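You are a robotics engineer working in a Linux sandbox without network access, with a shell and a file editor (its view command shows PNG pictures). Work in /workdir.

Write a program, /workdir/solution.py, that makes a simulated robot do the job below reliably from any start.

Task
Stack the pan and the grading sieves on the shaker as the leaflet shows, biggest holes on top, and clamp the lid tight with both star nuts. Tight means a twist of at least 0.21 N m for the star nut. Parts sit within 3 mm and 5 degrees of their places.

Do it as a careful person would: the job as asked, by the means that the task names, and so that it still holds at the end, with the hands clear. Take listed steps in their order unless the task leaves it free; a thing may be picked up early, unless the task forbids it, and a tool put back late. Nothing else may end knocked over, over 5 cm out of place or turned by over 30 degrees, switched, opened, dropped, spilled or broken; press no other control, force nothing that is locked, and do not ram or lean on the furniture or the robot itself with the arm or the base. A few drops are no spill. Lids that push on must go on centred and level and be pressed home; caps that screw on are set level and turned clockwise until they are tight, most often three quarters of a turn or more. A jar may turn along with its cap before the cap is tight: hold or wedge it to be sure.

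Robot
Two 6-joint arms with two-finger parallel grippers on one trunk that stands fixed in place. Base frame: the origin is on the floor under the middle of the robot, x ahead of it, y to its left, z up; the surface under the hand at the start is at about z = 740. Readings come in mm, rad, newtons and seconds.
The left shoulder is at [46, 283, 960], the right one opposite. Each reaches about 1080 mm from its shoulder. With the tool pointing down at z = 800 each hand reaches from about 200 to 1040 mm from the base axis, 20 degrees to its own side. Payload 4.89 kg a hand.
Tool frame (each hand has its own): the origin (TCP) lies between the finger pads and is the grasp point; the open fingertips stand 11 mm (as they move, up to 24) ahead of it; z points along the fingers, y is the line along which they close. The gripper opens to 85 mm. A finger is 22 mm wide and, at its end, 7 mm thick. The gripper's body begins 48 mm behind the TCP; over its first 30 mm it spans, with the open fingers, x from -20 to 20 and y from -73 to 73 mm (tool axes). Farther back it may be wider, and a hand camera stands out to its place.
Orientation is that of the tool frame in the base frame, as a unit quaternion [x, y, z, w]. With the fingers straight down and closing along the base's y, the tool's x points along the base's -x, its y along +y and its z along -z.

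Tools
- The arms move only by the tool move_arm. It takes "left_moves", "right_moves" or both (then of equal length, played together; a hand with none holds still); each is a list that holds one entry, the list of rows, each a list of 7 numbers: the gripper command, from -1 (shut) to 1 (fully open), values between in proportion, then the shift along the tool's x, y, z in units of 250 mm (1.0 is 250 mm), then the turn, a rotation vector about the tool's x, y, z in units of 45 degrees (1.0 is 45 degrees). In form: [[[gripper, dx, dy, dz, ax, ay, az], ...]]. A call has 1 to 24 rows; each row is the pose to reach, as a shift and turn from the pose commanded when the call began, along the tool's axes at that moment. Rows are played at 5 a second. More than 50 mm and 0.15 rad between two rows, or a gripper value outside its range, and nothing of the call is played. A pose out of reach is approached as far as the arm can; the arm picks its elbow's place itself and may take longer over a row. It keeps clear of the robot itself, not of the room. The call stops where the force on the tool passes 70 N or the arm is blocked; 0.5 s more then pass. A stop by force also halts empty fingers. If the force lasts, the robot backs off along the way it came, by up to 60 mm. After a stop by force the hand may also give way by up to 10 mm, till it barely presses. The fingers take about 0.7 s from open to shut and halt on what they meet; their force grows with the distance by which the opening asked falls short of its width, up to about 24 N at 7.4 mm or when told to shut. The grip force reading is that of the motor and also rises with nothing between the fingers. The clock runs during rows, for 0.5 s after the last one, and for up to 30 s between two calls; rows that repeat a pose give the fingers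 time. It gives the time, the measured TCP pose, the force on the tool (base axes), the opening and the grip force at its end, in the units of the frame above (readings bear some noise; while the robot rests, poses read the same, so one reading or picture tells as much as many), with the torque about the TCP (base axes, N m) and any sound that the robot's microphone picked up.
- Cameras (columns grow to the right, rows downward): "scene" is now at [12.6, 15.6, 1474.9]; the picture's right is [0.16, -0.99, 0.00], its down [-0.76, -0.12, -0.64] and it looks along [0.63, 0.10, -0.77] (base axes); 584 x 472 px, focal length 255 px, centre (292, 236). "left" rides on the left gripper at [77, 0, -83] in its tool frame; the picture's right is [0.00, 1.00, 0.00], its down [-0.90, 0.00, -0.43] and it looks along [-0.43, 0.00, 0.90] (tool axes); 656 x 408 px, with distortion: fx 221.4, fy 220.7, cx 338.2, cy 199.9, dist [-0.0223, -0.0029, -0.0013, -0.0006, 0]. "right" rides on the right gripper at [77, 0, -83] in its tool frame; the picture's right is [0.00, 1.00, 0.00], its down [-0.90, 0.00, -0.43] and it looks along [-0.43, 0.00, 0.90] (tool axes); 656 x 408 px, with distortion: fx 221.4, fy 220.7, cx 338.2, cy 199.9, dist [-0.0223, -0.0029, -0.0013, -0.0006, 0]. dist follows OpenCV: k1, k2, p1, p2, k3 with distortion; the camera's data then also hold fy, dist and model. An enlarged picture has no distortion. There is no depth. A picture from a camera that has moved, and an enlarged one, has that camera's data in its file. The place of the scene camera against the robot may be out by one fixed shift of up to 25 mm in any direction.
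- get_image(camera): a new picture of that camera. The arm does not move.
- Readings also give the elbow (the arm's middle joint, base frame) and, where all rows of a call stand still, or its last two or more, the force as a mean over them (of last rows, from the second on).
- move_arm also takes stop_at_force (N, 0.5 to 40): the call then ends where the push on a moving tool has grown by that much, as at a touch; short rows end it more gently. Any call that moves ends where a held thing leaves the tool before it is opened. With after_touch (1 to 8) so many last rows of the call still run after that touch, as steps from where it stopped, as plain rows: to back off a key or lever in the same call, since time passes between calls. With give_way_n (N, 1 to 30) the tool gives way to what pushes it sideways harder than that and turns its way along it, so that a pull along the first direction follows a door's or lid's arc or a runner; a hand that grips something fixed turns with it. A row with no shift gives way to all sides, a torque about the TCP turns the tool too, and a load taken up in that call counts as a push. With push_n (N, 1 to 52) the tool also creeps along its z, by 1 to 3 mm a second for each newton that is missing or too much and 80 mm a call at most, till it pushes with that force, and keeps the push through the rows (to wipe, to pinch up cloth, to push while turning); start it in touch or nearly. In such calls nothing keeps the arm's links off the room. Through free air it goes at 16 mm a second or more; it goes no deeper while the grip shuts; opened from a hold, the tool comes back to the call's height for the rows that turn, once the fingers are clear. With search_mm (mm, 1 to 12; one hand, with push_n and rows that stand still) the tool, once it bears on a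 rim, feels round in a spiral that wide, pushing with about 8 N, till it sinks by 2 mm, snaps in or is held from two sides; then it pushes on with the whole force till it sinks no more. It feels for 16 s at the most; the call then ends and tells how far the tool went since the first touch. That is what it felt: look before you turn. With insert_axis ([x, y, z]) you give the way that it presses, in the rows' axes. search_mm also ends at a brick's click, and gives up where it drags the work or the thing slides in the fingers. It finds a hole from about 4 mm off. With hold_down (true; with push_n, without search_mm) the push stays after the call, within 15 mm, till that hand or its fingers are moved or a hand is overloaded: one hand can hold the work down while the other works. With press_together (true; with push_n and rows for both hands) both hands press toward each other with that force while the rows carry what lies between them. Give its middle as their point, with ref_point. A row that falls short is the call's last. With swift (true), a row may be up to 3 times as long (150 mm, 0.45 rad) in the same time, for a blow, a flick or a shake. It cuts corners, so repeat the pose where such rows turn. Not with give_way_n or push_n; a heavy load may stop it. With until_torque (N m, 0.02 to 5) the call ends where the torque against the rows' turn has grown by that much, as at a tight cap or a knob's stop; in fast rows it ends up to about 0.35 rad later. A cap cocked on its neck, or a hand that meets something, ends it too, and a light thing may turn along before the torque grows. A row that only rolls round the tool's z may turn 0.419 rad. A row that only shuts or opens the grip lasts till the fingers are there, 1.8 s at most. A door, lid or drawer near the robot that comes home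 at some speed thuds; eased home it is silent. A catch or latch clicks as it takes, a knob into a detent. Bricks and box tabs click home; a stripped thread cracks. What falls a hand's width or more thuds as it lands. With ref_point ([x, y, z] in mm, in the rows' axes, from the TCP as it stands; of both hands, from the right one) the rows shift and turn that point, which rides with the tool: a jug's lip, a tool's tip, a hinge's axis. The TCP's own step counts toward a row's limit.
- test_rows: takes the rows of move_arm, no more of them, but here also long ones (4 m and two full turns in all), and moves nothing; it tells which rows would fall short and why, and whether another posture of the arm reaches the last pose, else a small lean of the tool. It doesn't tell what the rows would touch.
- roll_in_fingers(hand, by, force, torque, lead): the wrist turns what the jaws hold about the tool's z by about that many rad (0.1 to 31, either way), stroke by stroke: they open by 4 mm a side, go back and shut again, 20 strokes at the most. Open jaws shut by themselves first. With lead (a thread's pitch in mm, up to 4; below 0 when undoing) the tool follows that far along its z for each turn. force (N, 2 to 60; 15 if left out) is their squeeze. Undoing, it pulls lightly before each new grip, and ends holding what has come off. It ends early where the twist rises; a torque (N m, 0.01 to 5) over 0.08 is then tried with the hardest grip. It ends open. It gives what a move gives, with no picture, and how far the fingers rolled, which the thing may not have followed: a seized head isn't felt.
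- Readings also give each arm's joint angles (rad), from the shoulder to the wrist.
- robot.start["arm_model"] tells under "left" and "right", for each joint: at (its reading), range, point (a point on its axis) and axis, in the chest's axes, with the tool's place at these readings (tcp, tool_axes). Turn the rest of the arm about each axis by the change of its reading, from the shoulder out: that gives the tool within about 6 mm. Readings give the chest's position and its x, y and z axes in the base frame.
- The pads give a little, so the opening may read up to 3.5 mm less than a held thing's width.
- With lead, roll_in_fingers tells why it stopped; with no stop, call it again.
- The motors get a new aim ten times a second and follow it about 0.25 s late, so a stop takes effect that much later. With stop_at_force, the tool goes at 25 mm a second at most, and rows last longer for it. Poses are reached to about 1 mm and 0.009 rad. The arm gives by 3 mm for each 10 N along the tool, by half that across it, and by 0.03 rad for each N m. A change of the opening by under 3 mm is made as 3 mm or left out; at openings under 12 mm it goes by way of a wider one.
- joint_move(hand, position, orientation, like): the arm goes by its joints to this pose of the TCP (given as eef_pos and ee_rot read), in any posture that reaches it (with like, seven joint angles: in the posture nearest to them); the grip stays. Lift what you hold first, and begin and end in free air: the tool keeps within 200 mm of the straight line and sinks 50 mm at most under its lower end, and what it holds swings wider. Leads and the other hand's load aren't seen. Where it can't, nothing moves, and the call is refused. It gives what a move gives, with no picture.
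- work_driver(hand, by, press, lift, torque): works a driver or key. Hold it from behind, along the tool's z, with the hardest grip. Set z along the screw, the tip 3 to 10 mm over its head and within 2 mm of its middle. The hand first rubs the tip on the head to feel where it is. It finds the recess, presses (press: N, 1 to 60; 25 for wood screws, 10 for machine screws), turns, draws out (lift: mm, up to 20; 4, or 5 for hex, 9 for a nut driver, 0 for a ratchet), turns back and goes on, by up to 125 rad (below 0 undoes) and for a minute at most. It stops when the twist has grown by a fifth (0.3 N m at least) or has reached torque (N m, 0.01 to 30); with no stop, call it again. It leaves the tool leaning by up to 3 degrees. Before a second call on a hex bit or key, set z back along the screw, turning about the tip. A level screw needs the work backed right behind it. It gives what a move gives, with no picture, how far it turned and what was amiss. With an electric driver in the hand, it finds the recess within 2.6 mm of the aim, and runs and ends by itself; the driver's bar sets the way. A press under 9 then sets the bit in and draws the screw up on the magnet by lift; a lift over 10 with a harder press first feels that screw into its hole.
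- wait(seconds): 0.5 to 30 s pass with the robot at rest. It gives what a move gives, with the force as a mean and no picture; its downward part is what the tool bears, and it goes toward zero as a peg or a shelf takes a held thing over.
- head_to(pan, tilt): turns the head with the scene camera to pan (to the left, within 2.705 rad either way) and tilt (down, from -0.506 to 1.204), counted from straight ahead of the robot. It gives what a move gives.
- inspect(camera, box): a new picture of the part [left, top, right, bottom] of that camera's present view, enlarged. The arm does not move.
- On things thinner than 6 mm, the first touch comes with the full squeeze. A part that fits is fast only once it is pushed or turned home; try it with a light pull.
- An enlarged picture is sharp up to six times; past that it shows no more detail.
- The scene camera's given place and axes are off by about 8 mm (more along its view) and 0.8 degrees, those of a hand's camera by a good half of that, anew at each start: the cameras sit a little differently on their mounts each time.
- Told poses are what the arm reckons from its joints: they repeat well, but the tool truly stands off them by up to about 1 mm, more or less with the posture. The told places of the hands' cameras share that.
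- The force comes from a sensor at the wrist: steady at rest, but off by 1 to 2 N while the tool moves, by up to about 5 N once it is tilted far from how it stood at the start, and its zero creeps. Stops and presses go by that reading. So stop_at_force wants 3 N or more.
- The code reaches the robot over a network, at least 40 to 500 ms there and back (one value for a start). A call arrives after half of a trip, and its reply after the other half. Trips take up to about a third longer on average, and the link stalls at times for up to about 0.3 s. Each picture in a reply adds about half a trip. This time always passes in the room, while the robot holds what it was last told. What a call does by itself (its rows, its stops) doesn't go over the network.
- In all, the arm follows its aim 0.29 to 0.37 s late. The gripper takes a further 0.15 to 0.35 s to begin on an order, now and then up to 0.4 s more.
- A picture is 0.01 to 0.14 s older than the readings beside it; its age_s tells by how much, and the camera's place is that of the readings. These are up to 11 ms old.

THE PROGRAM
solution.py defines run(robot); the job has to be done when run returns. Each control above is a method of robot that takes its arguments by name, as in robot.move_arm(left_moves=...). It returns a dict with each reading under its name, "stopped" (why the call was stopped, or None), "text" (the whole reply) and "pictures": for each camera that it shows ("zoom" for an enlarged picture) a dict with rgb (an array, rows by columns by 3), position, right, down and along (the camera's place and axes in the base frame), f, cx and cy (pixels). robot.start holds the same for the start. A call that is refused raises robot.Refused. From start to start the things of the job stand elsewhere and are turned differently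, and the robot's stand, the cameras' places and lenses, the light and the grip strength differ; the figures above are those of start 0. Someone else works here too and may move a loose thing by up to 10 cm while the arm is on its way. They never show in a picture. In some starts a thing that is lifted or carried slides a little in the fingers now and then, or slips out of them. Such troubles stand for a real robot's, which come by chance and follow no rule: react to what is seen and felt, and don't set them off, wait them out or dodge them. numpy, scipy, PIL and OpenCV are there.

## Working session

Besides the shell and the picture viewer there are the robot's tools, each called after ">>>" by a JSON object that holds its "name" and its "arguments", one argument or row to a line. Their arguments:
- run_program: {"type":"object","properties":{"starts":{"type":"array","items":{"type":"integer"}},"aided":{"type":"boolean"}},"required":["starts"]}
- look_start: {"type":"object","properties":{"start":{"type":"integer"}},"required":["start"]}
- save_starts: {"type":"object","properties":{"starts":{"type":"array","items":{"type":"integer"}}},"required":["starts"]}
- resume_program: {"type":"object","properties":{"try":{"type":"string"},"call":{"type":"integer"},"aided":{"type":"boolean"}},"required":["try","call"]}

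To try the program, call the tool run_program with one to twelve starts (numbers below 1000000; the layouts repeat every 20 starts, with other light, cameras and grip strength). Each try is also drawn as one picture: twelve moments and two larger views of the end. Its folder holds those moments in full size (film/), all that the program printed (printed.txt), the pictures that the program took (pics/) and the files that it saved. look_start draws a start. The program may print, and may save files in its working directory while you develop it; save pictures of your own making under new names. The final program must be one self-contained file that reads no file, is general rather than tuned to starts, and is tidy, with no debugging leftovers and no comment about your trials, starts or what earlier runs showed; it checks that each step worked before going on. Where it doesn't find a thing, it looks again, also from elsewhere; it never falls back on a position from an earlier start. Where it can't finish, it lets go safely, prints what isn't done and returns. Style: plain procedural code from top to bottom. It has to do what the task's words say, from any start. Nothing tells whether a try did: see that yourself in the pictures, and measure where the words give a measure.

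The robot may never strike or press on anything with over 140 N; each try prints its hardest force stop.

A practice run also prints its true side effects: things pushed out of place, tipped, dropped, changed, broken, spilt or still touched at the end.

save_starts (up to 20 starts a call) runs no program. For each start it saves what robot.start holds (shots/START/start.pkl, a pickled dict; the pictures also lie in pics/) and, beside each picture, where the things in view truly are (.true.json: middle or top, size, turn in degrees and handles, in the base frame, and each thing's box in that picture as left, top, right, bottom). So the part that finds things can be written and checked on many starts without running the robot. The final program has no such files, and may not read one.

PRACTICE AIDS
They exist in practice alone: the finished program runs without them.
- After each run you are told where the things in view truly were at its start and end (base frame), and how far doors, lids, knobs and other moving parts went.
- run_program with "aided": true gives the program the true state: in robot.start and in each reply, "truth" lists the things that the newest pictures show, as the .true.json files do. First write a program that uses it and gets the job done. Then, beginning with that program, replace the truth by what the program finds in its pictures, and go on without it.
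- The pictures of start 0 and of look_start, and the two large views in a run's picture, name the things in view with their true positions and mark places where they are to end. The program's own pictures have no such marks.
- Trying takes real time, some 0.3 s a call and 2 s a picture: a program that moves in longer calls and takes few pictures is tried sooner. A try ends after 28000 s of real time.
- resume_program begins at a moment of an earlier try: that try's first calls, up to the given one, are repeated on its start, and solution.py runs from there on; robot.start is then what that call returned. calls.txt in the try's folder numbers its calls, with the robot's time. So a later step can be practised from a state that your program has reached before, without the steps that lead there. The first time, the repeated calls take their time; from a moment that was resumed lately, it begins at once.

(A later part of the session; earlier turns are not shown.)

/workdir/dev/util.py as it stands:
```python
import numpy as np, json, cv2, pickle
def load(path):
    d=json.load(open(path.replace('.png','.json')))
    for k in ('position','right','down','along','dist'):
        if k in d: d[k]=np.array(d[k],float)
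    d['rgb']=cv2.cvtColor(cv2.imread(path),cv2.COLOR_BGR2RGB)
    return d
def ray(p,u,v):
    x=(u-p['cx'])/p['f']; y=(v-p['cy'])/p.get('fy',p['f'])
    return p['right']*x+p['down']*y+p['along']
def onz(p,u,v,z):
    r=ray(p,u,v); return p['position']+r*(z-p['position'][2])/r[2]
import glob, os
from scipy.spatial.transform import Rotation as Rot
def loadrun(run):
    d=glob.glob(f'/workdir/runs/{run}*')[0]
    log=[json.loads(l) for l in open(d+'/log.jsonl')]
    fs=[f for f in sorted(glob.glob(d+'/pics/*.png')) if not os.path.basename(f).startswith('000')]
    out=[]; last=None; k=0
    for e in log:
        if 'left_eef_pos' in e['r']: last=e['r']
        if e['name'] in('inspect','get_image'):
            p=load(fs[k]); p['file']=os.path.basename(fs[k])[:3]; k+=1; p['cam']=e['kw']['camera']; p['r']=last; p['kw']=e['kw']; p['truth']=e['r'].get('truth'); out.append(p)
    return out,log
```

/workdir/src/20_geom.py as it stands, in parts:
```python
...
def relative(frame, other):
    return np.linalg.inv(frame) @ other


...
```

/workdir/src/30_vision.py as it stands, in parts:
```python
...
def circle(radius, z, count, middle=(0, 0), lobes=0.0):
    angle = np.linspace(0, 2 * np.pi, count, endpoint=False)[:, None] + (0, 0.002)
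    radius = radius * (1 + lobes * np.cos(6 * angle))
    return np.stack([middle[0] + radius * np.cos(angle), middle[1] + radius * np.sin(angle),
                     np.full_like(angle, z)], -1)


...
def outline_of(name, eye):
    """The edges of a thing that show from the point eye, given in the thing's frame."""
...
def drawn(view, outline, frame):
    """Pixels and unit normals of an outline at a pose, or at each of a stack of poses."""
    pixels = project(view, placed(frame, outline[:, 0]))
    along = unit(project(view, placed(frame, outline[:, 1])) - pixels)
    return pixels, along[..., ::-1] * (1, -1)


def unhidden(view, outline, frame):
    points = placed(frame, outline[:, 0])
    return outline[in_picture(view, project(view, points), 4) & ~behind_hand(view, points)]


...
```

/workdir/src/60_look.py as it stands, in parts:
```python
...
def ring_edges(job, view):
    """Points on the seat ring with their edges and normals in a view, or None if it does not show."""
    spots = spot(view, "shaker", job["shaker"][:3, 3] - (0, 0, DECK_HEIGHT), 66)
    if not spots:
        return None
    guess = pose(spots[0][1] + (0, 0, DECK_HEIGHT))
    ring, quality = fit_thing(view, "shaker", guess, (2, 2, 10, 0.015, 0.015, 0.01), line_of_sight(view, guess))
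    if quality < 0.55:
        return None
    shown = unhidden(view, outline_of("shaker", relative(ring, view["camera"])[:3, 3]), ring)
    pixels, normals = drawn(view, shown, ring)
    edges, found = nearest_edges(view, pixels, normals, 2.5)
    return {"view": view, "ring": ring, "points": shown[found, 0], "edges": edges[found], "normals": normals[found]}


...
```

```bash
cd /workdir; d=runs/011_start0; tail -n +76 $d/trace.txt | grep -vE 'travel.*True|locate.*True|assign|best_grasp|turn_nut|! text|check_hold.*True' | awk '/height_over/{if(p==$1)next; p=$1} {print}' | sed -E 's/fit_thing //; s/stopped stopped//; s/<\[[^>]*> ?\) ->/) ->/' | cut -c1-125 | grep -vE '^ *[0-9.]+ #[0-9]+ +\((gr|ye|bl)' | head -150
```

```text
 144.5 #74  take ( left green sieve ) -> True z 843.6 F [0.3, 0.0, -0.5] T -0.02 w 4.0 20.7 
 154.2 #80  height_over ( left ) -> -0.83  
 157.4 #83  sits_right ( left green sieve ) -> True  
 157.4 #83 put_on ( green sieve) -> (left stack)  cpu 1.7
 157.4 #83 > put_on ( yellow sieve)
 170.3 #90  take ( left yellow sieve ) -> True z 842.8 F [0.3, 0.0, -0.5] T -0.01 w 4.0 20.4 
 180.3 #96  height_over ( left ) -> -1.53  
 183.7 #99  sits_right ( left yellow sieve ) -> True  
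 183.7 #99 put_on ( yellow sieve) -> (left stack)  cpu 1.7
 183.7 #99 > put_on ( red sieve)
 191.0 #103  (red sieve) -> (<[ 731.8 -217.8  739.9] y-0.3 t0.1> 0.94) TRUE [732.0, -218.0] [740.0, 774.0] y21.0 t0 
 200.1 #107  take ( right red sieve ) -> True z 844.9 F [-0.2, 0.1, -1.0] T 0.0 w 4.0 20.8 
 203.5 #109  (red sieve) -> (<[544.3  90.5 921.8] y0.2 t0.5> 0.75) TRUE [544.0, 90.0] [922.0, 957.0] y20.0 t0 
 206.2 #111  (red sieve) -> (<[670.7  89.3 923.3] y-0.3 t0.3> 0.76) TRUE [670.0, 89.0] [924.0, 959.0] y19.0 t0 
 210.6 #113  height_over ( right ) -> -0.60  
 213.8 #116  (red sieve) -> (<[669.9  90.7 896.5] y0.1 t0.2> 0.96) TRUE [670.0, 91.0] [896.0, 930.0] y19.0 t0 
 213.8 #116  sits_right ( right red sieve ) -> True  
 213.8 #116 put_on ( red sieve) -> (right stack)  cpu 1.6
 213.8 #116 > put_on ( black sieve)
 226.0 #123  take ( right black sieve ) -> True z 845.1 F [-0.1, 0.1, -1.0] T 0.01 w 4.0 20.4 
 232.8 #129  !  in row 8 (right hand): the force on the tool changed by as much as was asked; the 
 235.0 #129  height_over ( right ) -> 0.47  
 238.2 #132  sits_right ( right black sieve ) -> True  
 238.2 #132 put_on ( black sieve) -> (right stack)  cpu 1.5
 238.2 #132 > put_on ( lid)
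 245.8 #136  (lid) -> (<[722.5 330.8 738.9] y162.5 t0.1> 0.96) TRUE [723.0, 331.0] [740.0, 781.0] y-17.0 t0 
 255.4 #140  take ( left lid ) -> True z 844.0 F [0.4, 0.5, -1.8] T -0.02 w 28.0 24.2 
 258.9 #142  (lid) -> (<[546.5  88.6 988.8] y89.9 t0.5> 0.93) TRUE [547.0, 89.0] [990.0, 1032.0] y-90.0 t0 
 261.6 #144  (lid) -> (<[669.7  89.2 988. ] y89.4 t0.3> 0.81) TRUE [670.0, 89.0] [989.0, 1031.0] y-90.0 t0 
 263.6 #146  !  in row 16 (left hand): the force on the tool changed by as much as was asked; the 
 267.4 #146  height_over ( left ) -> 0.08  
 270.9 #149  (lid) -> (<[670.7  90.  950.9] y89.8 t0.7> 0.69) TRUE [671.0, 90.0] [952.0, 993.0] y-90.0 t0 
 270.9 #149  sits_right ( left lid ) -> True  
 270.9 #149 put_on ( lid) -> (left stack)  cpu 1.6
 270.9 #149 > put_on ( first nut)
 279.5 #153  (first nut) -> (<[809.3 -45.4 736.5] y-9.5 t0.0> 1.00) TRUE [809.0, -45.0] [740.0, 760.0] y-9.0 t0 
 282.2 #156  (first nut) -> (<[809.1 -43.4 736.5] y-9.5 t1.2> 0.90) TRUE [809.0, -45.0] [740.0, 760.0] y-9.0 t0 
 290.8 #160  take ( right first nut ) -> True z 833.4 F [-0.6, 0.1, 0.0] T 0.0 w 30.4 23.7 
 293.9 #162  (first nut) -> (<[ 609.8   20.1 1000.4] y-0.6 t1.3> 0.83) TRUE [610.0, 19.0] [1002.0, 1023.0] y0.0 t1 
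 293.9 #163  (post) -> (<[669.8  19.2 984.8] y-0.1 t0.0> 0.74) <[669.9  19.9 984.8] y-0.1 t0.0> 
 296.7 #165  (first nut) -> (<[669.7  18.8 998.2] y-0.1 t0.4> 0.82) TRUE [670.0, 17.0] [1000.0, 1020.0] y0.0 t0 
 298.7 #167  !  in row 6 (right hand): the force on the tool changed by as much as was asked; the 
 300.6 #167  height_over ( right ) -> 5.71  
 300.6 #168  !  in row 4 (right hand): it sank and bears again, or is held from two sides; the com
 304.9 #168  height_over ( right ) -> -1.49  
 308.3 #170 put_on ( first nut) -> (right right post)  cpu 1.9
 308.3 #170 > start_thread ( right first nut)
 351.7 #189  !  in row 6 (right hand): the force on the tool changed by as much as was asked; the 
 355.1 #190 start_thread ( right first nut) -> None  
 355.1 #190 > run_down ( right first nut 969.82)
 407.0 #210  !  in row 11 (right hand): the torque grew by the amount asked; the commanded pose is
 409.9 #210 run_down ( right first nut 969.82) -> True  
 413.5 #212 > put_on ( second nut)
 416.8 #215  (second nut) -> (<[828.5   7.4 736.7] y23.2 t1.0> 0.86) TRUE [827.0, 9.0] [740.0, 760.0] y-97.0 t0 
 425.3 #219  take ( right second nut ) -> True z 833.7 F [-0.4, 0.2, -0.4] T 0.01 w 30.4 24.1 
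 429.2 #221  (second nut) -> (<[609.5 158.1 999.6] y-29.8 t0.5> 0.88) TRUE [609.0, 160.0] [1001.0, 1022.0] y-150.0 t1 
 429.2 #222  (post) -> (<[669.8 160.1 984.8] y-30.1 t0.0> 0.66) <[670.2 159.9 984.8] y-30.2 t0.0> 
 432.1 #224  (second nut) -> (<[670.3 160.  998.7] y-30.2 t0.2> 0.84) TRUE [670.0, 162.0] [1001.0, 1021.0] y-150.0 t0 
 434.1 #226  !  in row 6 (right hand): the force on the tool changed by as much as was asked; the 
 436.0 #226  height_over ( right ) -> 5.50  
 436.0 #227  !  in row 4 (right hand): it sank and bears again, or is held from two sides; the com
 440.7 #227  height_over ( right ) -> -1.80  
 443.9 #229 put_on ( second nut) -> (right left post)  cpu 1.6
 443.9 #229 > start_thread ( right second nut)
 489.2 #248  !  in row 7 (right hand): the force on the tool changed by as much as was asked; the 
 492.6 #249 start_thread ( right second nut) -> None  
 492.6 #249 > run_down ( right second nut 968.52)
 539.4 #266  !  in row 10 (right hand): the torque grew by the amount asked; the commanded pose is
 544.5 #266 run_down ( right second nut 968.52) -> True  
 544.5 #266 > tighten ( right second nut)
 554.1 #272  !  in row 3 (right hand): the torque grew by the amount asked; the commanded pose is 
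 555.4 #273  !  in row 2 (right hand): the torque grew by the amount asked; the commanded pose is 
 556.4 #274  !  in row 2 (right hand): the torque grew by the amount asked; the commanded pose is 
 557.6 #275  !  in row 2 (right hand): the torque grew by the amount asked; the commanded pose is 
 558.6 #276  !  in row 2 (right hand): the torque grew by the amount asked; the commanded pose is 
 559.6 #277  !  in row 2 (right hand): the torque grew by the amount asked; the commanded pose is 
 560.5 #278  !  in row 2 (right hand): the torque grew by the amount asked; the commanded pose is 
 561.5 #279  !  in row 2 (right hand): the torque grew by the amount asked; the commanded pose is 
 562.5 #280  !  in row 2 (right hand): the torque grew by the amount asked; the commanded pose is 
 563.5 #281  !  in row 2 (right hand): the torque grew by the amount asked; the commanded pose is 
 564.5 #282  !  in row 2 (right hand): the torque grew by the amount asked; the commanded pose is 
 565.5 #283  !  in row 2 (right hand): the torque grew by the amount asked; the commanded pose is 
 566.5 #284  !  in row 2 (right hand): the torque grew by the amount asked; the commanded pose is 
 567.5 #285  !  in row 2 (right hand): the torque grew by the amount asked; the commanded pose is 
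 568.5 #286  !  in row 2 (right hand): the torque grew by the amount asked; the commanded pose is 
 569.4 #287  !  in row 2 (right hand): the torque grew by the amount asked; the commanded pose is 
 570.4 #288  !  in row 2 (right hand): the torque grew by the amount asked; the commanded pose is 
 571.4 #289  !  in row 2 (right hand): the torque grew by the amount asked; the commanded pose is 
 572.4 #290  !  in row 2 (right hand): the torque grew by the amount asked; the commanded pose is 
 573.4 #291  !  in row 2 (right hand): the torque grew by the amount asked; the commanded pose is 
 574.3 #292  !  in row 2 (right hand): the torque grew by the amount asked; the commanded pose is 
 575.3 #293  !  in row 2 (right hand): the torque grew by the amount asked; the commanded pose is 
 576.2 #294  !  in row 2 (right hand): the torque grew by the amount asked; the commanded pose is 
 577.2 #295  !  in row 2 (right hand): the torque grew by the amount asked; the commanded pose is 
 578.2 #296  !  in row 2 (right hand): the torque grew by the amount asked; the commanded pose is 
 579.1 #297  !  in row 2 (right hand): the torque grew by the amount asked; the commanded pose is 
 580.1 #298  !  in row 2 (right hand): the torque grew by the amount asked; the commanded pose is 
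 581.1 #299  !  in row 2 (right hand): the torque grew by the amount asked; the commanded pose is 
 582.0 #300  !  in row 2 (right hand): the torque grew by the amount asked; the commanded pose is 
 583.0 #301  !  in row 2 (right hand): the torque grew by the amount asked; the commanded pose is 
 584.0 #302  !  in row 2 (right hand): the torque grew by the amount asked; the commanded pose is 
 585.0 #303  !  in row 2 (right hand): the torque grew by the amount asked; the commanded pose is 
 586.0 #304  !  in row 2 (right hand): the torque grew by the amount asked; the commanded pose is 
 587.0 #305  !  in row 2 (right hand): the torque grew by the amount asked; the commanded pose is 
 588.1 #306  !  in row 2 (right hand): the torque grew by the amount asked; the commanded pose is 
 589.1 #307  !  in row 2 (right hand): the torque grew by the amount asked; the commanded pose is 
 590.0 #308  !  in row 2 (right hand): the torque grew by the amount asked; the commanded pose is 
 591.0 #309  !  in row 2 (right hand): the torque grew by the amount asked; the commanded pose is 
 592.0 #310  !  in row 2 (right hand): the torque grew by the amount asked; the commanded pose is 
 593.0 #311  !  in row 2 (right hand): the torque grew by the amount asked; the commanded pose is 
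 593.9 #312  !  in row 2 (right hand): the torque grew by the amount asked; the commanded pose is 
 594.9 #313  !  in row 2 (right hand): the torque grew by the amount asked; the commanded pose is 
 595.9 #314  !  in row 2 (right hand): the torque grew by the amount asked; the commanded pose is 
 596.9 #315  !  in row 2 (right hand): the torque grew by the amount asked; the commanded pose is 
 597.8 #316  !  in row 2 (right hand): the torque grew by the amount asked; the commanded pose is 
 598.8 #317  !  in row 2 (right hand): the torque grew by the amount asked; the commanded pose is 
 599.8 #318  !  in row 2 (right hand): the torque grew by the amount asked; the commanded pose is 
 600.8 #319  !  in row 2 (right hand): the torque grew by the amount asked; the commanded pose is 
 601.7 #320  !  in row 2 (right hand): the torque grew by the amount asked; the commanded pose is 
 602.7 #321  !  in row 2 (right hand): the torque grew by the amount asked; the commanded pose is 
 603.7 #322  !  in row 2 (right hand): the torque grew by the amount asked; the commanded pose is 
 604.6 #323  !  in row 2 (right hand): the torque grew by the amount asked; the commanded pose is 
 605.6 #324  !  in row 2 (right hand): the torque grew by the amount asked; the commanded pose is 
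 606.6 #325  !  in row 2 (right hand): the torque grew by the amount asked; the commanded pose is 
 607.6 #326  !  in row 2 (right hand): the torque grew by the amount asked; the commanded pose is 
 608.6 #327  !  in row 2 (right hand): the torque grew by the amount asked; the commanded pose is 
 609.5 #328  !  in row 2 (right hand): the torque grew by the amount asked; the commanded pose is 
 610.5 #329  !  in row 2 (right hand): the torque grew by the amount asked; the commanded pose is 
 611.5 #330  !  in row 2 (right hand): the torque grew by the amount asked; the commanded pose is 
 612.5 #331  !  in row 2 (right hand): the torque grew by the amount asked; the commanded pose is 
 613.4 #332  !  in row 2 (right hand): the torque grew by the amount asked; the commanded pose is 
 614.4 #333  !  in row 2 (right hand): the torque grew by the amount asked; the commanded pose is 
 615.4 #334  !  in row 2 (right hand): the torque grew by the amount asked; the commanded pose is 
 616.4 #335  !  in row 2 (right hand): the torque grew by the amount asked; the commanded pose is 
 617.3 #336  !  in row 2 (right hand): the torque grew by the amount asked; the commanded pose is 
 618.3 #337  !  in row 2 (right hand): the torque grew by the amount asked; the commanded pose is 
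 619.3 #338  !  in row 2 (right hand): the torque grew by the amount asked; the commanded pose is 
 620.2 #339  !  in row 2 (right hand): the torque grew by the amount asked; the commanded pose is 
 621.2 #340  !  in row 2 (right hand): the torque grew by the amount asked; the commanded pose is 
 622.2 #341  !  in row 2 (right hand): the torque grew by the amount asked; the commanded pose is 
 623.2 #342  !  in row 2 (right hand): the torque grew by the amount asked; the commanded pose is 
 624.2 #343  !  in row 2 (right hand): the torque grew by the amount asked; the commanded pose is 
 625.2 #344  !  in row 2 (right hand): the torque grew by the amount asked; the commanded pose is 
 626.1 #345  !  in row 2 (right hand): the torque grew by the amount asked; the commanded pose is 
 627.1 #346  !  in row 2 (right hand): the torque grew by the amount asked; the commanded pose is 
 628.1 #347  !  in row 2 (right hand): the torque grew by the amount asked; the commanded pose is 
 629.1 #348  !  in row 2 (right hand): the torque grew by the amount asked; the commanded pose is 
 630.0 #349  !  in row 2 (right hand): the torque grew by the amount asked; the commanded pose is 
 631.0 #350  !  in row 2 (right hand): the torque grew by the amount asked; the commanded pose is 
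 632.0 #351  !  in row 2 (right hand): the torque grew by the amount asked; the commanded pose is 
```

View /workdir/runs/011_start0/film.png

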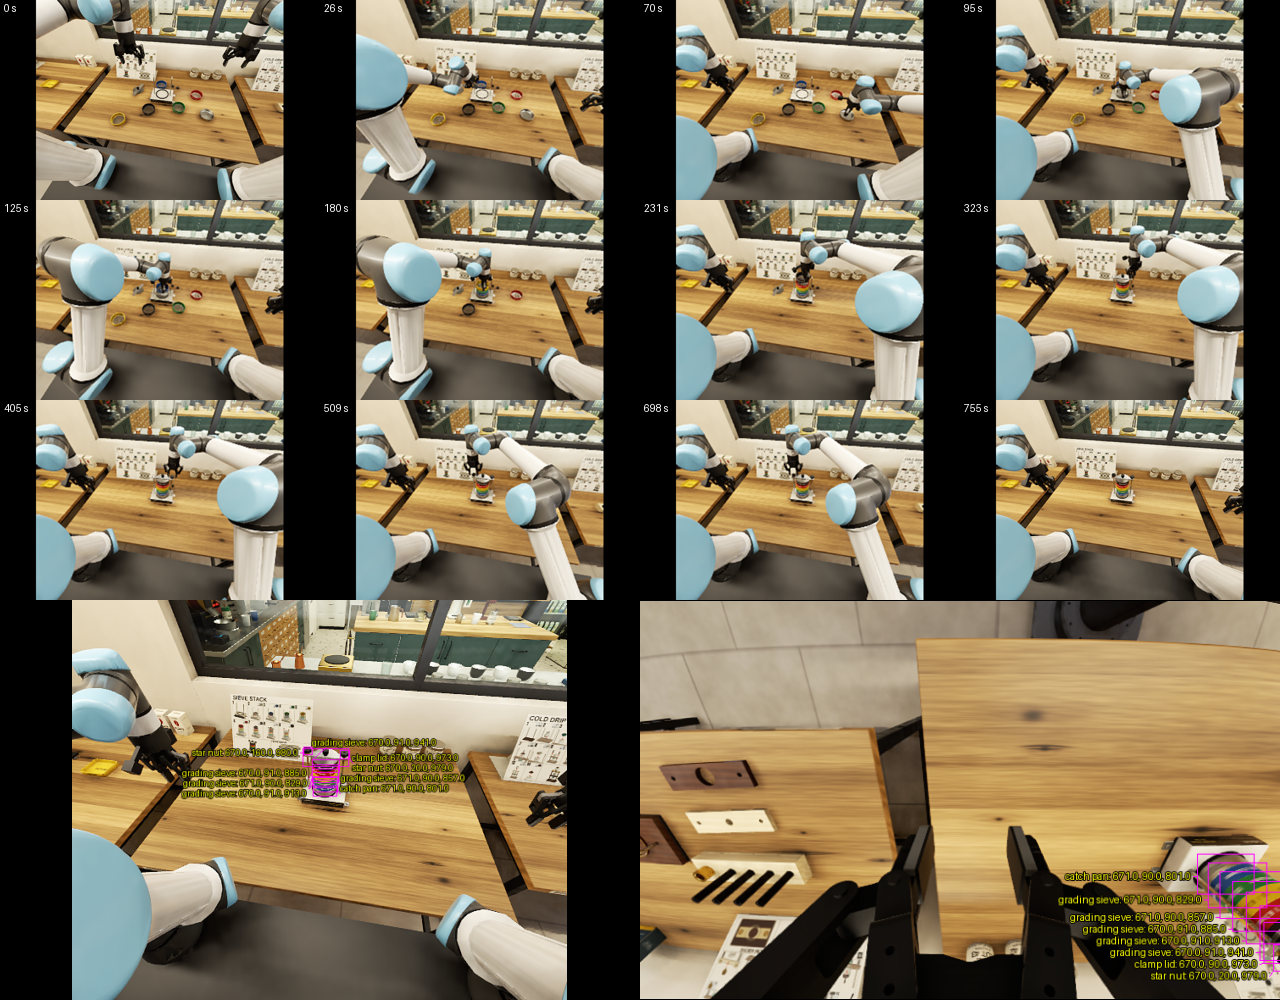

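```bash
cd /workdir; cat > dev/lg.py <<'EOF'
import sys,json,glob,numpy as np
d=glob.glob(f'/workdir/runs/{sys.argv[1]}*')[0]; R=[tuple(map(int,a.split('-'))) for a in sys.argv[2:]]
for l in open(d+'/log.jsonl'):
    e=json.loads(l); r=e['r']; kw=e['kw']
    if any(a<=e['n']<=b for a,b in R) and e['name']=='move_arm':
        h='left' if 'left_moves' in kw else 'right'; rows=np.array(kw.pop(h+'_moves')[0]); x=rows[-1]
        print(e['n'],r['time_s'],h[0],len(rows),'dz%.1f rz%.2f'%(x[3]*250,x[6]*np.pi/4),*kw.values(),'|',*r[h+'_eef_pos'],'q',r[h+'_joint angles'][6],'F',*r[h+'_ft_force'],'T',r[h+'_ft_torque'][2],'w',r[h+'_width'],'STOP' if r['stopped'] else '')
EOF
python3 dev/lg.py 011 166-194 206-210 262-276 400-402 424-447; cat > dev/ov.py <<'EOF'
from data import *
def fits(run):
    d=glob.glob(f'/workdir/runs/{run}*')[0]; f=open(d+'/fits.pkl','rb')
    while True:
        try: n,v,a,r=pickle.load(f)
        except EOFError: return
        v=dict(v,edges={}); v['rgb']=cv2.imread(glob.glob(d+'/pics/%03d_*.png'%n)[0])[...,::-1].copy(); yield n,v,a,r
def overlay(v,name,F):
    im=v['rgb'][...,::-1].copy(); im=(255*(im/255.)**.6).astype(np.uint8); o=unhidden(v,outline_of(name,relative(F,v['camera'])[:3,3]),F)
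    for u in drawn(v,o,F)[0]: cv2.circle(im,tuple((u*16).astype(int).tolist()),12,(255,0,255),-1,cv2.LINE_AA,4)
    return im
def sheet(ims,cols=3,scale=1):
    ims=[cv2.resize(i,(656,410)) for i in ims]; ims+=[ims[0]*0]*(-len(ims)%cols)
    cv2.imwrite('/tmp/a.png',cv2.resize(np.vstack([np.hstack(ims[k:k+cols]) for k in range(0,len(ims),cols)]),None,fx=scale,fy=scale,interpolation=cv2.INTER_AREA))
if __name__=='__main__':
    ids=list(map(int,sys.argv[2:])); D={n:overlay(v,a[0],r[0]) for n,v,a,r in fits(sys.argv[1]) if n in ids}
    sheet(list(D.values()),min(len(D),3 if len(D)!=4 else 2),.9)
EOF
cd dev; python3 ov.py 011 156 163 165 215 222 224
```

```text
166 298.7 r 3 dz9.4 rz0.00 | 669.6 19.7 1014.3 q -1.14 F -0.3 0.2 0.2 T 0.02 w 30.4 
167 300.6 r 9 dz13.8 rz0.00 4 | 669.8 18.9 1007.7 q -1.141 F -0.4 0.2 1.4 T 0.02 w 30.4 STOP
168 304.9 r 4 dz0.0 rz0.00 5 3 [0.025499627598194997, -0.014028118410603455, 0.9995764007249325] | 670.2 21.2 1000.5 q -1.14 F 0.2 0.2 1.5 T 0.03 w 30.4 STOP
169 306.9 r 3 dz0.0 rz0.00 | 670.2 21.2 1000.5 q -1.14 F -0.4 -0.1 0.8 T 0.03 w 44.5 
170 308.3 r 3 dz-3.4 rz-0.00 | 669.4 19.3 1003.5 q -1.133 F -0.4 0.0 0.1 T 0.01 w 44.5 
171 309.7 r 3 dz0.0 rz0.00 | 669.4 19.3 1003.5 q -1.133 F -0.5 0.0 0.3 T 0.01 w 44.5 
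172 311.6 r 5 dz-0.0 rz-1.48 | 669.5 19.4 1003.7 q -2.616 F -0.1 0.3 0.2 T 0.0 w 44.5 
173 313.4 r 3 dz0.0 rz0.00 | 669.5 19.6 1003.8 q -2.616 F 0.0 0.9 0.6 T 0.03 w 30.7 
174 317.5 r 15 dz1.0 rz5.24 3 | 669.8 19.2 1002.8 q 2.625 F -0.4 0.5 3.3 T 0.05 w 30.7 
175 319.8 r 7 dz-4.5 rz0.00 8 | 669.8 19.2 1002.8 q 2.621 F -1.0 0.0 -7.2 T 0.0 w 30.7 
176 321.2 r 3 dz0.0 rz0.00 | 669.8 19.2 1002.8 q 2.621 F -1.2 0.2 -7.6 T 0.03 w 30.7 
177 323.4 r 3 dz0.0 rz0.00 | 669.8 19.2 1002.8 q 2.62 F -0.1 -0.1 0.5 T 0.01 w 44.0 
178 327.0 r 14 dz-0.0 rz-5.24 | 669.6 19.6 1006.6 q -2.611 F 0.0 0.4 0.2 T 0.0 w 44.0 
179 328.4 r 3 dz2.8 rz-0.00 | 669.6 18.5 1003.9 q -2.616 F -0.3 0.2 0.2 T 0.03 w 44.0 
180 330.4 r 3 dz0.0 rz0.00 | 669.7 19.5 1004.2 q -2.616 F -0.3 2.8 2.2 T 0.02 w 30.7 
181 334.7 r 15 dz1.0 rz5.24 3 | 669.9 19.5 1002.8 q 2.621 F -0.5 3.1 2.6 T 0.05 w 30.7 
182 336.9 r 7 dz-4.5 rz0.00 8 | 669.9 19.5 1002.9 q 2.621 F 0.5 3.8 -5.3 T 0.05 w 30.7 
183 338.3 r 3 dz0.1 rz0.00 | 669.8 19.5 1002.9 q 2.621 F 0.5 3.8 -5.1 T 0.05 w 30.7 
184 340.5 r 3 dz0.0 rz0.00 | 669.8 19.6 1002.9 q 2.621 F -0.1 0.1 0.4 T 0.02 w 44.0 
185 344.1 r 14 dz-0.0 rz-5.24 | 670.1 18.5 1006.0 q -2.623 F -0.2 0.0 0.7 T 0.0 w 44.0 
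186 345.6 r 3 dz2.2 rz0.00 | 670.1 19.8 1004.1 q -2.621 F -0.5 -0.1 0.4 T 0.01 w 44.0 
187 347.5 r 3 dz0.0 rz0.00 | 670.1 19.8 1004.2 q -2.621 F -0.7 -0.1 0.4 T 0.02 w 30.7 
188 351.7 r 15 dz1.0 rz5.24 3 | 670.0 19.5 1002.8 q 2.62 F -0.8 0.1 2.6 T 0.03 w 30.7 
189 353.7 r 7 dz-4.5 rz0.00 8 | 670.1 19.5 1002.8 q 2.62 F -1.2 -0.3 0.4 T 0.04 w 30.7 STOP
190 355.1 r 3 dz0.0 rz0.00 | 670.0 19.5 1002.8 q 2.618 F -0.6 0.1 0.3 T 0.07 w 30.7 
191 356.9 r 3 dz0.0 rz0.00 | 670.0 19.6 1002.9 q 2.618 F -0.2 0.2 0.0 T 0.02 w 44.0 
192 360.6 r 14 dz-0.0 rz-5.24 | 670.0 19.8 1003.0 q -2.618 F -0.2 0.4 0.4 T 0.01 w 44.0 
193 362.4 r 3 dz0.0 rz0.00 | 670.0 19.6 1003.1 q -2.618 F -0.5 -0.7 0.5 T 0.04 w 30.7 
194 366.2 r 15 dz1.0 rz5.24 0.12 | 670.0 19.5 1002.2 q 2.62 F -0.4 -0.1 0.7 T 0.04 w 30.7 
206 399.7 r 15 dz1.0 rz5.24 0.12 | 669.9 19.5 999.2 q 2.62 F -0.7 0.0 0.6 T 0.03 w 30.7 
207 401.5 r 3 dz0.0 rz0.00 | 669.9 19.5 999.2 q 2.62 F -0.5 -0.1 0.5 T 0.01 w 44.0 
208 405.2 r 14 dz-0.0 rz-5.24 | 669.8 19.7 999.3 q -2.615 F 0.0 0.2 0.7 T 0.02 w 44.0 
209 407.0 r 3 dz0.0 rz0.00 | 669.8 19.8 999.4 q -2.616 F 0.1 0.7 1.0 T 0.02 w 30.7 
210 409.9 r 15 dz1.0 rz5.24 0.12 | 670.3 19.3 998.8 q 1.206 F 0.3 0.4 0.4 T -0.06 w 30.7 STOP
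262 532.4 r 3 dz0.0 rz0.00 | 670.0 159.2 999.6 q 2.613 F 0.0 0.3 0.6 T 0.02 w 44.0 
263 536.0 r 14 dz-0.0 rz-5.23 | 669.8 159.2 1000.0 q -2.616 F -0.2 0.2 0.3 T 0.01 w 44.0 
264 537.4 r 3 dz0.3 rz0.00 | 669.7 160.4 999.5 q -2.616 F -0.3 0.3 0.3 T 0.01 w 44.0 
265 539.4 r 3 dz0.0 rz0.00 | 669.8 159.8 999.8 q -2.616 F -1.0 -2.4 0.4 T 0.02 w 30.7 
266 544.5 r 15 dz1.0 rz5.24 0.12 | 670.7 159.3 999.0 q 1.155 F -0.3 -0.5 0.4 T -0.08 w 30.7 STOP
267 546.3 r 3 dz0.0 rz0.00 | 670.7 159.3 999.0 q 1.141 F -0.5 0.3 0.6 T 0.02 w 44.0 
268 549.3 r 11 dz-0.0 rz-3.76 | 670.8 159.2 998.9 q -2.618 F -0.6 0.2 0.6 T 0.01 w 44.0 
269 550.7 r 3 dz-0.0 rz0.00 | 669.3 160.2 999.1 q -2.615 F -0.3 -0.2 0.5 T 0.01 w 44.0 
270 552.7 r 3 dz0.0 rz0.00 | 669.6 159.6 999.3 q -2.615 F -0.8 -3.1 0.4 T 0.02 w 31.2 
271 554.1 r 3 dz0.0 rz0.20 | 669.6 159.7 999.2 q -2.417 F -0.7 -3.1 0.4 T 0.08 w 31.2 
272 555.4 r 15 dz1.0 rz5.04 0.12 | 669.0 160.5 999.0 q -1.833 F -2.3 0.5 0.6 T -0.11 w 30.7 STOP
273 556.4 r 13 dz0.9 rz4.45 0.12 | 669.1 160.6 999.0 q -1.742 F -2.0 0.3 1.0 T -0.08 w 30.7 STOP
274 557.6 r 13 dz0.9 rz4.36 0.12 | 669.2 160.6 999.0 q -1.691 F 0.0 -0.1 0.5 T -0.09 w 30.7 STOP
275 558.6 r 13 dz0.9 rz4.31 0.12 | 669.2 160.6 999.0 q -1.689 F -0.4 0.1 0.9 T -0.13 w 30.7 STOP
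276 559.6 r 13 dz0.9 rz4.31 0.12 | 669.2 160.6 998.9 q -1.646 F -0.3 -0.2 0.2 T -0.12 w 30.7 STOP
400 680.9 r 3 dz0.1 rz0.39 0.12 | 670.0 159.2 1000.7 q 2.25 F -0.1 -0.1 0.5 T -0.14 w 31.2 STOP
401 681.9 r 3 dz0.1 rz0.37 0.12 | 670.0 159.2 1000.7 q 2.257 F -0.5 0.1 0.4 T -0.13 w 31.2 STOP
402 682.8 r 3 dz0.1 rz0.36 0.12 | 670.0 159.3 1000.7 q 2.285 F -0.2 0.0 0.6 T -0.28 w 31.7 STOP
424 713.9 r 6 dz1.2 rz-0.49 | 669.6 19.6 1042.5 q -2.62 F -0.4 0.5 0.1 T 0.01 w 44.0 
425 715.3 r 3 dz22.6 rz0.00 | 669.8 18.9 1019.7 q -2.618 F -0.3 -0.1 0.5 T 0.03 w 44.0 
426 717.5 r 7 dz21.8 rz0.00 8 | 670.5 20.2 998.0 q -2.618 F -0.5 0.0 0.7 T 0.03 w 44.0 
427 718.9 r 3 dz0.0 rz0.00 | 670.5 20.1 998.0 q -2.618 F -0.2 0.1 0.6 T 0.01 w 44.0 
428 720.1 r 2 dz0.0 rz0.00 | 670.5 20.1 998.0 q -2.618 F -0.4 0.1 0.7 T 0.02 w 44.0 
429 721.5 r 3 dz0.1 rz-0.00 | 669.7 19.0 997.9 q -2.62 F -0.2 0.1 0.4 T 0.04 w 44.0 
430 723.5 r 3 dz0.0 rz0.00 | 669.7 19.5 998.1 q -2.62 F 0.3 2.7 0.4 T 0.09 w 30.7 
431 724.9 r 3 dz0.0 rz0.20 | 669.2 19.7 998.0 q -2.426 F -0.2 3.8 0.1 T 0.27 w 31.7 
432 726.4 r 3 dz0.0 rz0.11 | 669.2 19.8 998.0 q -2.314 F -0.1 3.6 0.3 T 0.14 w 31.7 
433 727.8 r 3 dz0.0 rz0.11 | 669.3 19.9 997.9 q -2.201 F -0.1 3.8 0.2 T 0.15 w 31.2 
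434 729.2 r 3 dz0.0 rz0.11 | 669.4 20.3 997.9 q -2.096 F -0.4 3.7 0.3 T 0.36 w 30.4 
435 731.4 r 3 dz0.0 rz0.00 | 669.4 20.4 998.0 q -2.094 F -0.2 -0.2 0.4 T 0.03 w 44.0 
436 732.8 r 3 dz-45.0 rz-0.00 | 669.3 18.9 1042.8 q -2.089 F 0.0 -0.1 0.2 T 0.0 w 44.0 
437 735.2 r 8 dz-1.4 rz-0.69 | 670.2 160.2 1044.0 q -2.62 F -0.4 0.1 0.1 T 0.0 w 44.0 
438 736.7 r 3 dz23.1 rz0.00 | 669.3 160.0 1021.3 q -2.618 F -0.4 -0.1 -0.1 T 0.03 w 44.0 
439 738.9 r 7 dz22.4 rz-0.00 8 | 670.1 160.2 998.3 q -2.618 F -0.5 0.1 0.6 T 0.01 w 44.0 
440 740.3 r 3 dz0.0 rz0.00 | 670.1 160.2 998.3 q -2.618 F -0.5 0.1 0.6 T 0.01 w 44.0 
441 741.5 r 2 dz-0.0 rz-0.00 | 670.1 160.2 998.3 q -2.618 F -0.4 0.1 0.6 T 0.01 w 44.0 
442 743.3 r 3 dz0.0 rz0.00 | 670.1 159.7 998.4 q -2.618 F -0.6 -3.5 1.1 T -0.02 w 30.7 
443 744.7 r 3 dz0.0 rz0.20 | 670.5 159.5 998.4 q -2.429 F 2.9 -0.5 0.4 T 0.41 w 31.2 
444 746.6 r 3 dz0.0 rz0.00 | 670.3 159.6 998.5 q -2.421 F -0.4 -0.2 0.6 T 0.03 w 44.5 
445 748.0 r 3 dz-45.0 rz-0.00 | 669.7 160.0 1043.7 q -2.419 F 0.0 -0.1 -0.2 T 0.01 w 44.5 
446 751.4 r 13 dz-8.7 rz1.71 | 511.5 -202.0 1052.9 q -1.134 F -0.7 0.2 0.1 T 0.02 w 44.0 
447 754.6 r 12 dz-7.9 rz1.31 | 389.9 -479.6 1061.9 q -0.588 F -0.5 0.0 0.0 T 0.01 w 44.5 Traceback (most recent call last):
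  File "/workdir/dev/ov.py", line 16, in <module>
    ids=list(map(int,sys.argv[2:])); D={n:overlay(v,a[0],r[0]) for n,v,a,r in fits(sys.argv[1]) if n in ids}
                                                                              ~~~~^^^^^^^^^^^^^
  File "/workdir/dev/ov.py", line 7, in fits
    v=dict(v,edges={}); v['rgb']=cv2.imread(glob.glob(d+'/pics/%03d_*.png'%n)[0])[...,::-1].copy(); yield n,v,a,r
                                            ~~~~~~~~~~~~~~~~~~~~~~~~~~~~~~~~~^^^
IndexError: list index out of range
```

View /tmp/a.png

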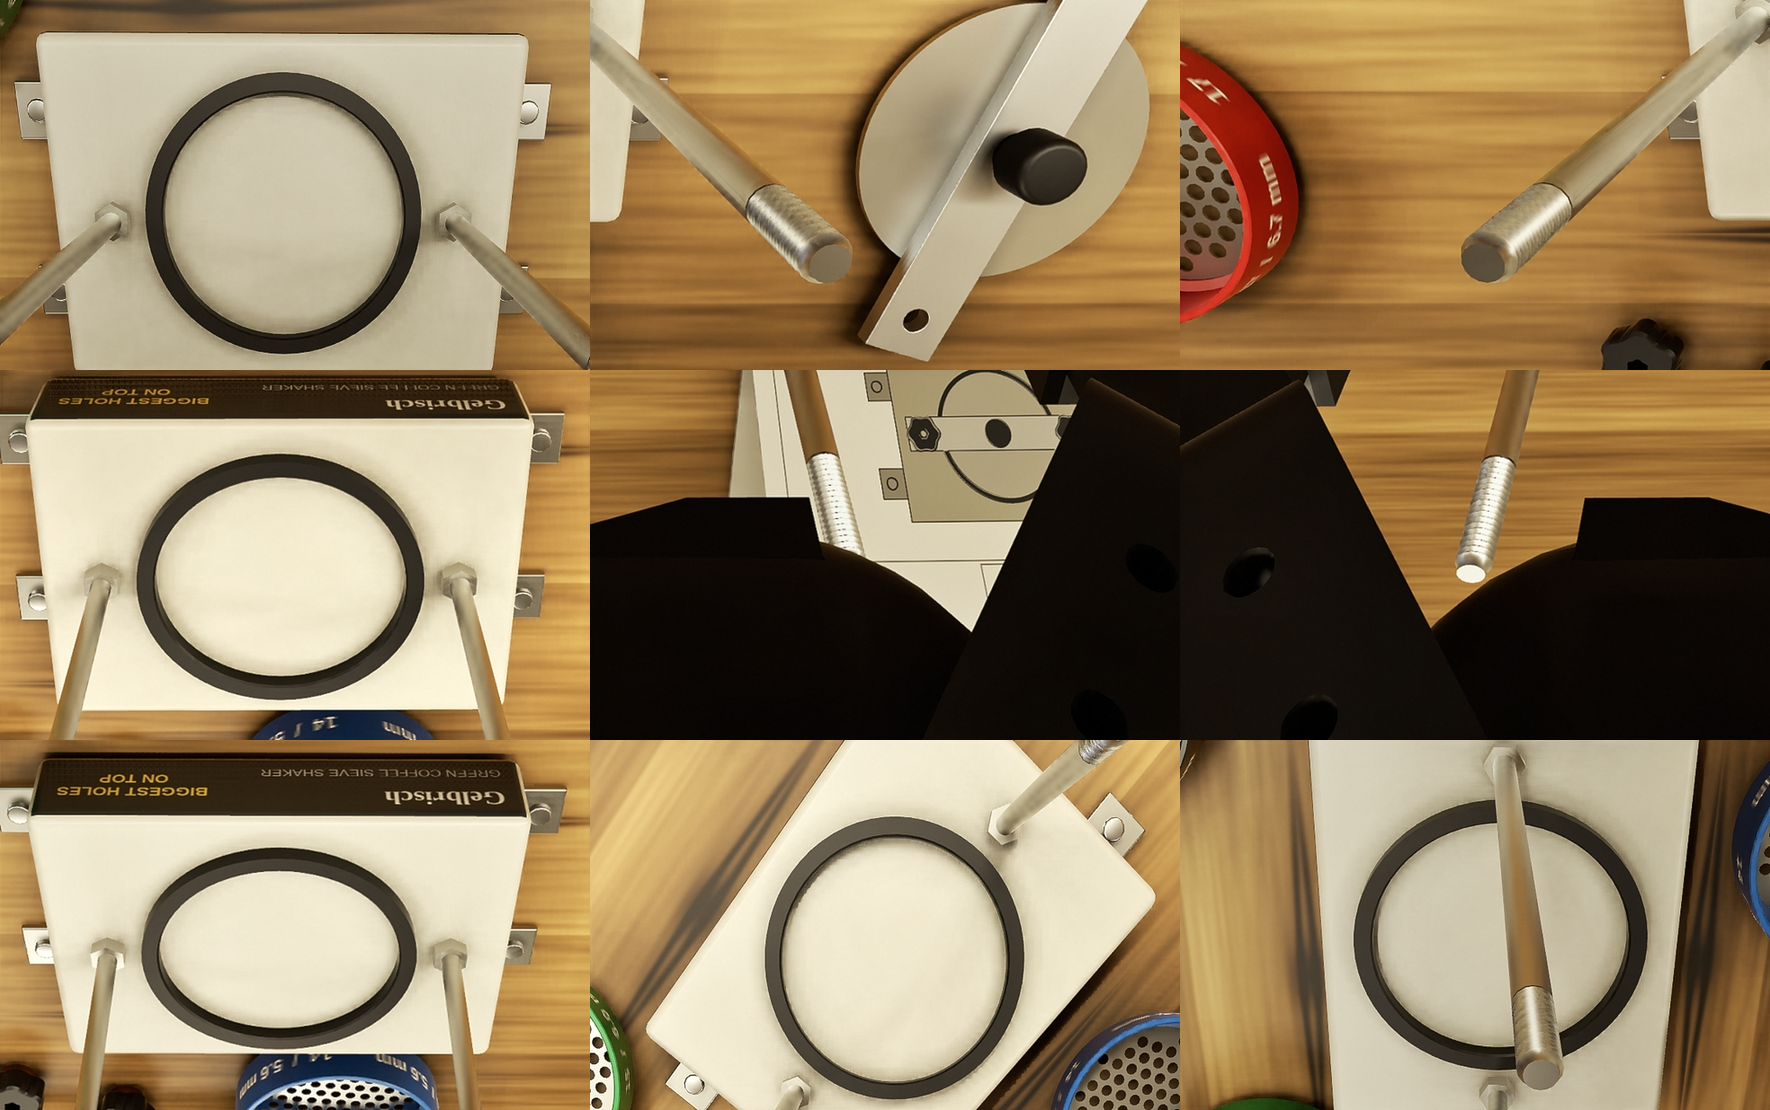

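```bash
cd /workdir && ls && wc -l src/*.py && cat build.sh && cat src/10_head.py src/20_geom.py
```

```text
__pycache__
build.sh
dev
mont.py
pics
runs
shots
solution.py
src
start0
   53 src/10_head.py
   55 src/20_geom.py
  198 src/30_vision.py
   70 src/35_spot.py
  164 src/40_room.py
   57 src/50_move.py
  238 src/60_look.py
  259 src/70_handle.py
  123 src/80_nuts.py
   49 src/90_run.py
 1266 total
#!/bin/sh
cd /workdir; if [ "$1" = final ]; then cat src/*.py > solution.py; else cat src/*.py dev/trace.py "$@" > solution.py; fi; python3 -m py_compile solution.py && wc -l solution.py
"""Stack the pan and the sieves on the shaker, put the lid on and clamp it with both star nuts.

Lengths are in mm, angles in rad, poses are 4 x 4 matrices. A part's own frame lies at the
middle of its underside with z up. The shaker's frame lies on its deck at the middle of the
seat ring, with the posts on its y axis and x pointing away from the robot.
"""
import cv2
import numpy as np
from scipy import ndimage
from scipy.optimize import least_squares
from scipy.sparse.csgraph import dijkstra
from scipy.spatial.transform import Rotation

DEG = np.pi / 180

# The leaflet's order from the bottom up: the pan, then holes of 5.6, 6.0, 6.3, 6.7 and 7.1 mm.
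STACK = ("pan", "blue sieve", "green sieve", "yellow sieve", "red sieve", "black sieve", "lid")
NUTS = ("first nut", "second nut")
POSTS = {"left post": 1, "right post": -1}

# Sizes of the things.
TABLE_Z = 740.0
DECK_HEIGHT, DECK_HALF = 44.0, (67.0, 92.0)
SEAT_RADII, SEAT_HEIGHT = (49.1, 56.1), 6.0
POST_Y, POST_HEIGHT, POST_RADIUS, POST_TIP_RADIUS = 70.0, 201.0, 4.0, 3.0
RIM_RADII, SIEVE_HEIGHT, STACK_STEP, LEDGE = (48.8, 51.6), 34.0, 28.0, 8.0
BAR_HALF, BAR_TOP, HOLE_RADIUS, LID_RADIUS, DISC_TOP = (85.0, 14.0), 17.0, 4.75, 52.0, 9.0
NUT_HEIGHT, NUT_LEAD_IN, THREAD_PITCH = 20.0, 8.0, 1.25

# How each part is handled.
#   blocks   cover it: (half length, half width, rounding, top)
#   grip     the TCP's place in it, which repeats `spins` times round its axis
#   opening  of the fingers around it;  widths  the range that they read when they hold it
#   engages  how far over its seat it first meets what it goes on
#   slides   how far it may shift and turn in the fingers, along and about the tool's axes
SIEVE = {"blocks": ((0, 0, 52, 34),), "grip": (0, 50, 35), "spins": 24, "opening": 26, "widths": (1.5, 9),
         "engages": 6, "slides": (3, 0.5, 4, 0.03, 0.12, 0.03)}
LID = {"blocks": ((0, 0, 52, 9), (85, 14, 0, 17), (0, 0, 12, 41)), "grip": (0, 0, 35), "spins": 2,
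       "opening": 46, "widths": (20, 33), "engages": 24, "slides": (3, 0.5, 3, 0.03, 0.1, 0.05)}
NUT = {"blocks": ((0, 0, 16, 20),), "grip": (0, 0, 27), "spins": 12, "opening": 44, "widths": (23, 35),
       "engages": NUT_LEAD_IN, "slides": (3, 0.5, 3, 0.03, 0.1, 0.3)}
PARTS = {**dict.fromkeys(STACK, SIEVE), "lid": LID, **dict.fromkeys(NUTS, NUT)}

# Twists of a nut in N m: it has met the lid, what the task asks, what it is tightened to.
SNUG, TIGHT, TIGHTEN_TO = 0.12, 0.21, 0.32

# Sizes of the arms.
ARMS, OTHER = {"left": 1, "right": -1}, {"left": "right", "right": "left"}
SHOULDER = (60.0, 420.0, 960.0)
UPPER_ARM, FOREARM, WRIST_LINK, WRIST_OFFSET, HAND_LENGTH = 425.0, 392.0, 100.0, 134.0, 242.0
ROLL_LIMIT = 168 * DEG
ROW_SHIFT, ROW_TURN, ROW_ROLL = 46.0, 0.135, 0.41
MARGIN = 20.0


# ---------------------------------------------------------------- poses

def pose(shift=(0, 0, 0), turn=(0, 0, 0)):
    """Pose, or stack of poses, from a shift and a rotation vector."""
    shift, turn = np.broadcast_arrays(np.array(shift, float), np.array(turn, float))
    matrix = np.zeros(shift.shape[:-1] + (4, 4))
    matrix[..., :3, :3] = Rotation.from_rotvec(turn.reshape(-1, 3).copy()).as_matrix().reshape(turn.shape + (3,))
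    matrix[..., :3, 3] = shift
    matrix[..., 3, 3] = 1
    return matrix


def placed(frame, points):
    """Points (N x 3) of a frame, or of each of a stack of frames, in the base frame."""
    return np.asarray(points, float) @ np.swapaxes(frame[..., :3, :3], -1, -2) + frame[..., None, :3, 3]


def relative(frame, other):
    return np.linalg.inv(frame) @ other


def raised(frame, height):
    return pose((0, 0, height)) @ frame


def spun(frame, angle):
    return frame @ pose(turn=np.multiply.outer(angle, (0, 0, 1)))


def tilt_of(frame):
    return np.arccos(np.clip(frame[..., 2, 2], -1, 1))


def wrapped(angle):
    return (angle + np.pi) % (2 * np.pi) - np.pi


def length(vectors):
    return np.linalg.norm(vectors, axis=-1)


def unit(vectors):
    return vectors / np.maximum(length(vectors), 1e-9)[..., None]


def lean_to(up):
    """The level rotation vector that leans the base's z to the unit vector up."""
    return unit(np.cross((0, 0, 1), up)) * np.arccos(np.clip(up[..., 2:], -1, 1))


def yaw_of(frame):
    """The turn about z that is left of a pose once its lean is taken out."""
    return np.arctan2(frame[..., 1, 0] - frame[..., 0, 1], frame[..., 0, 0] + frame[..., 1, 1])
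```

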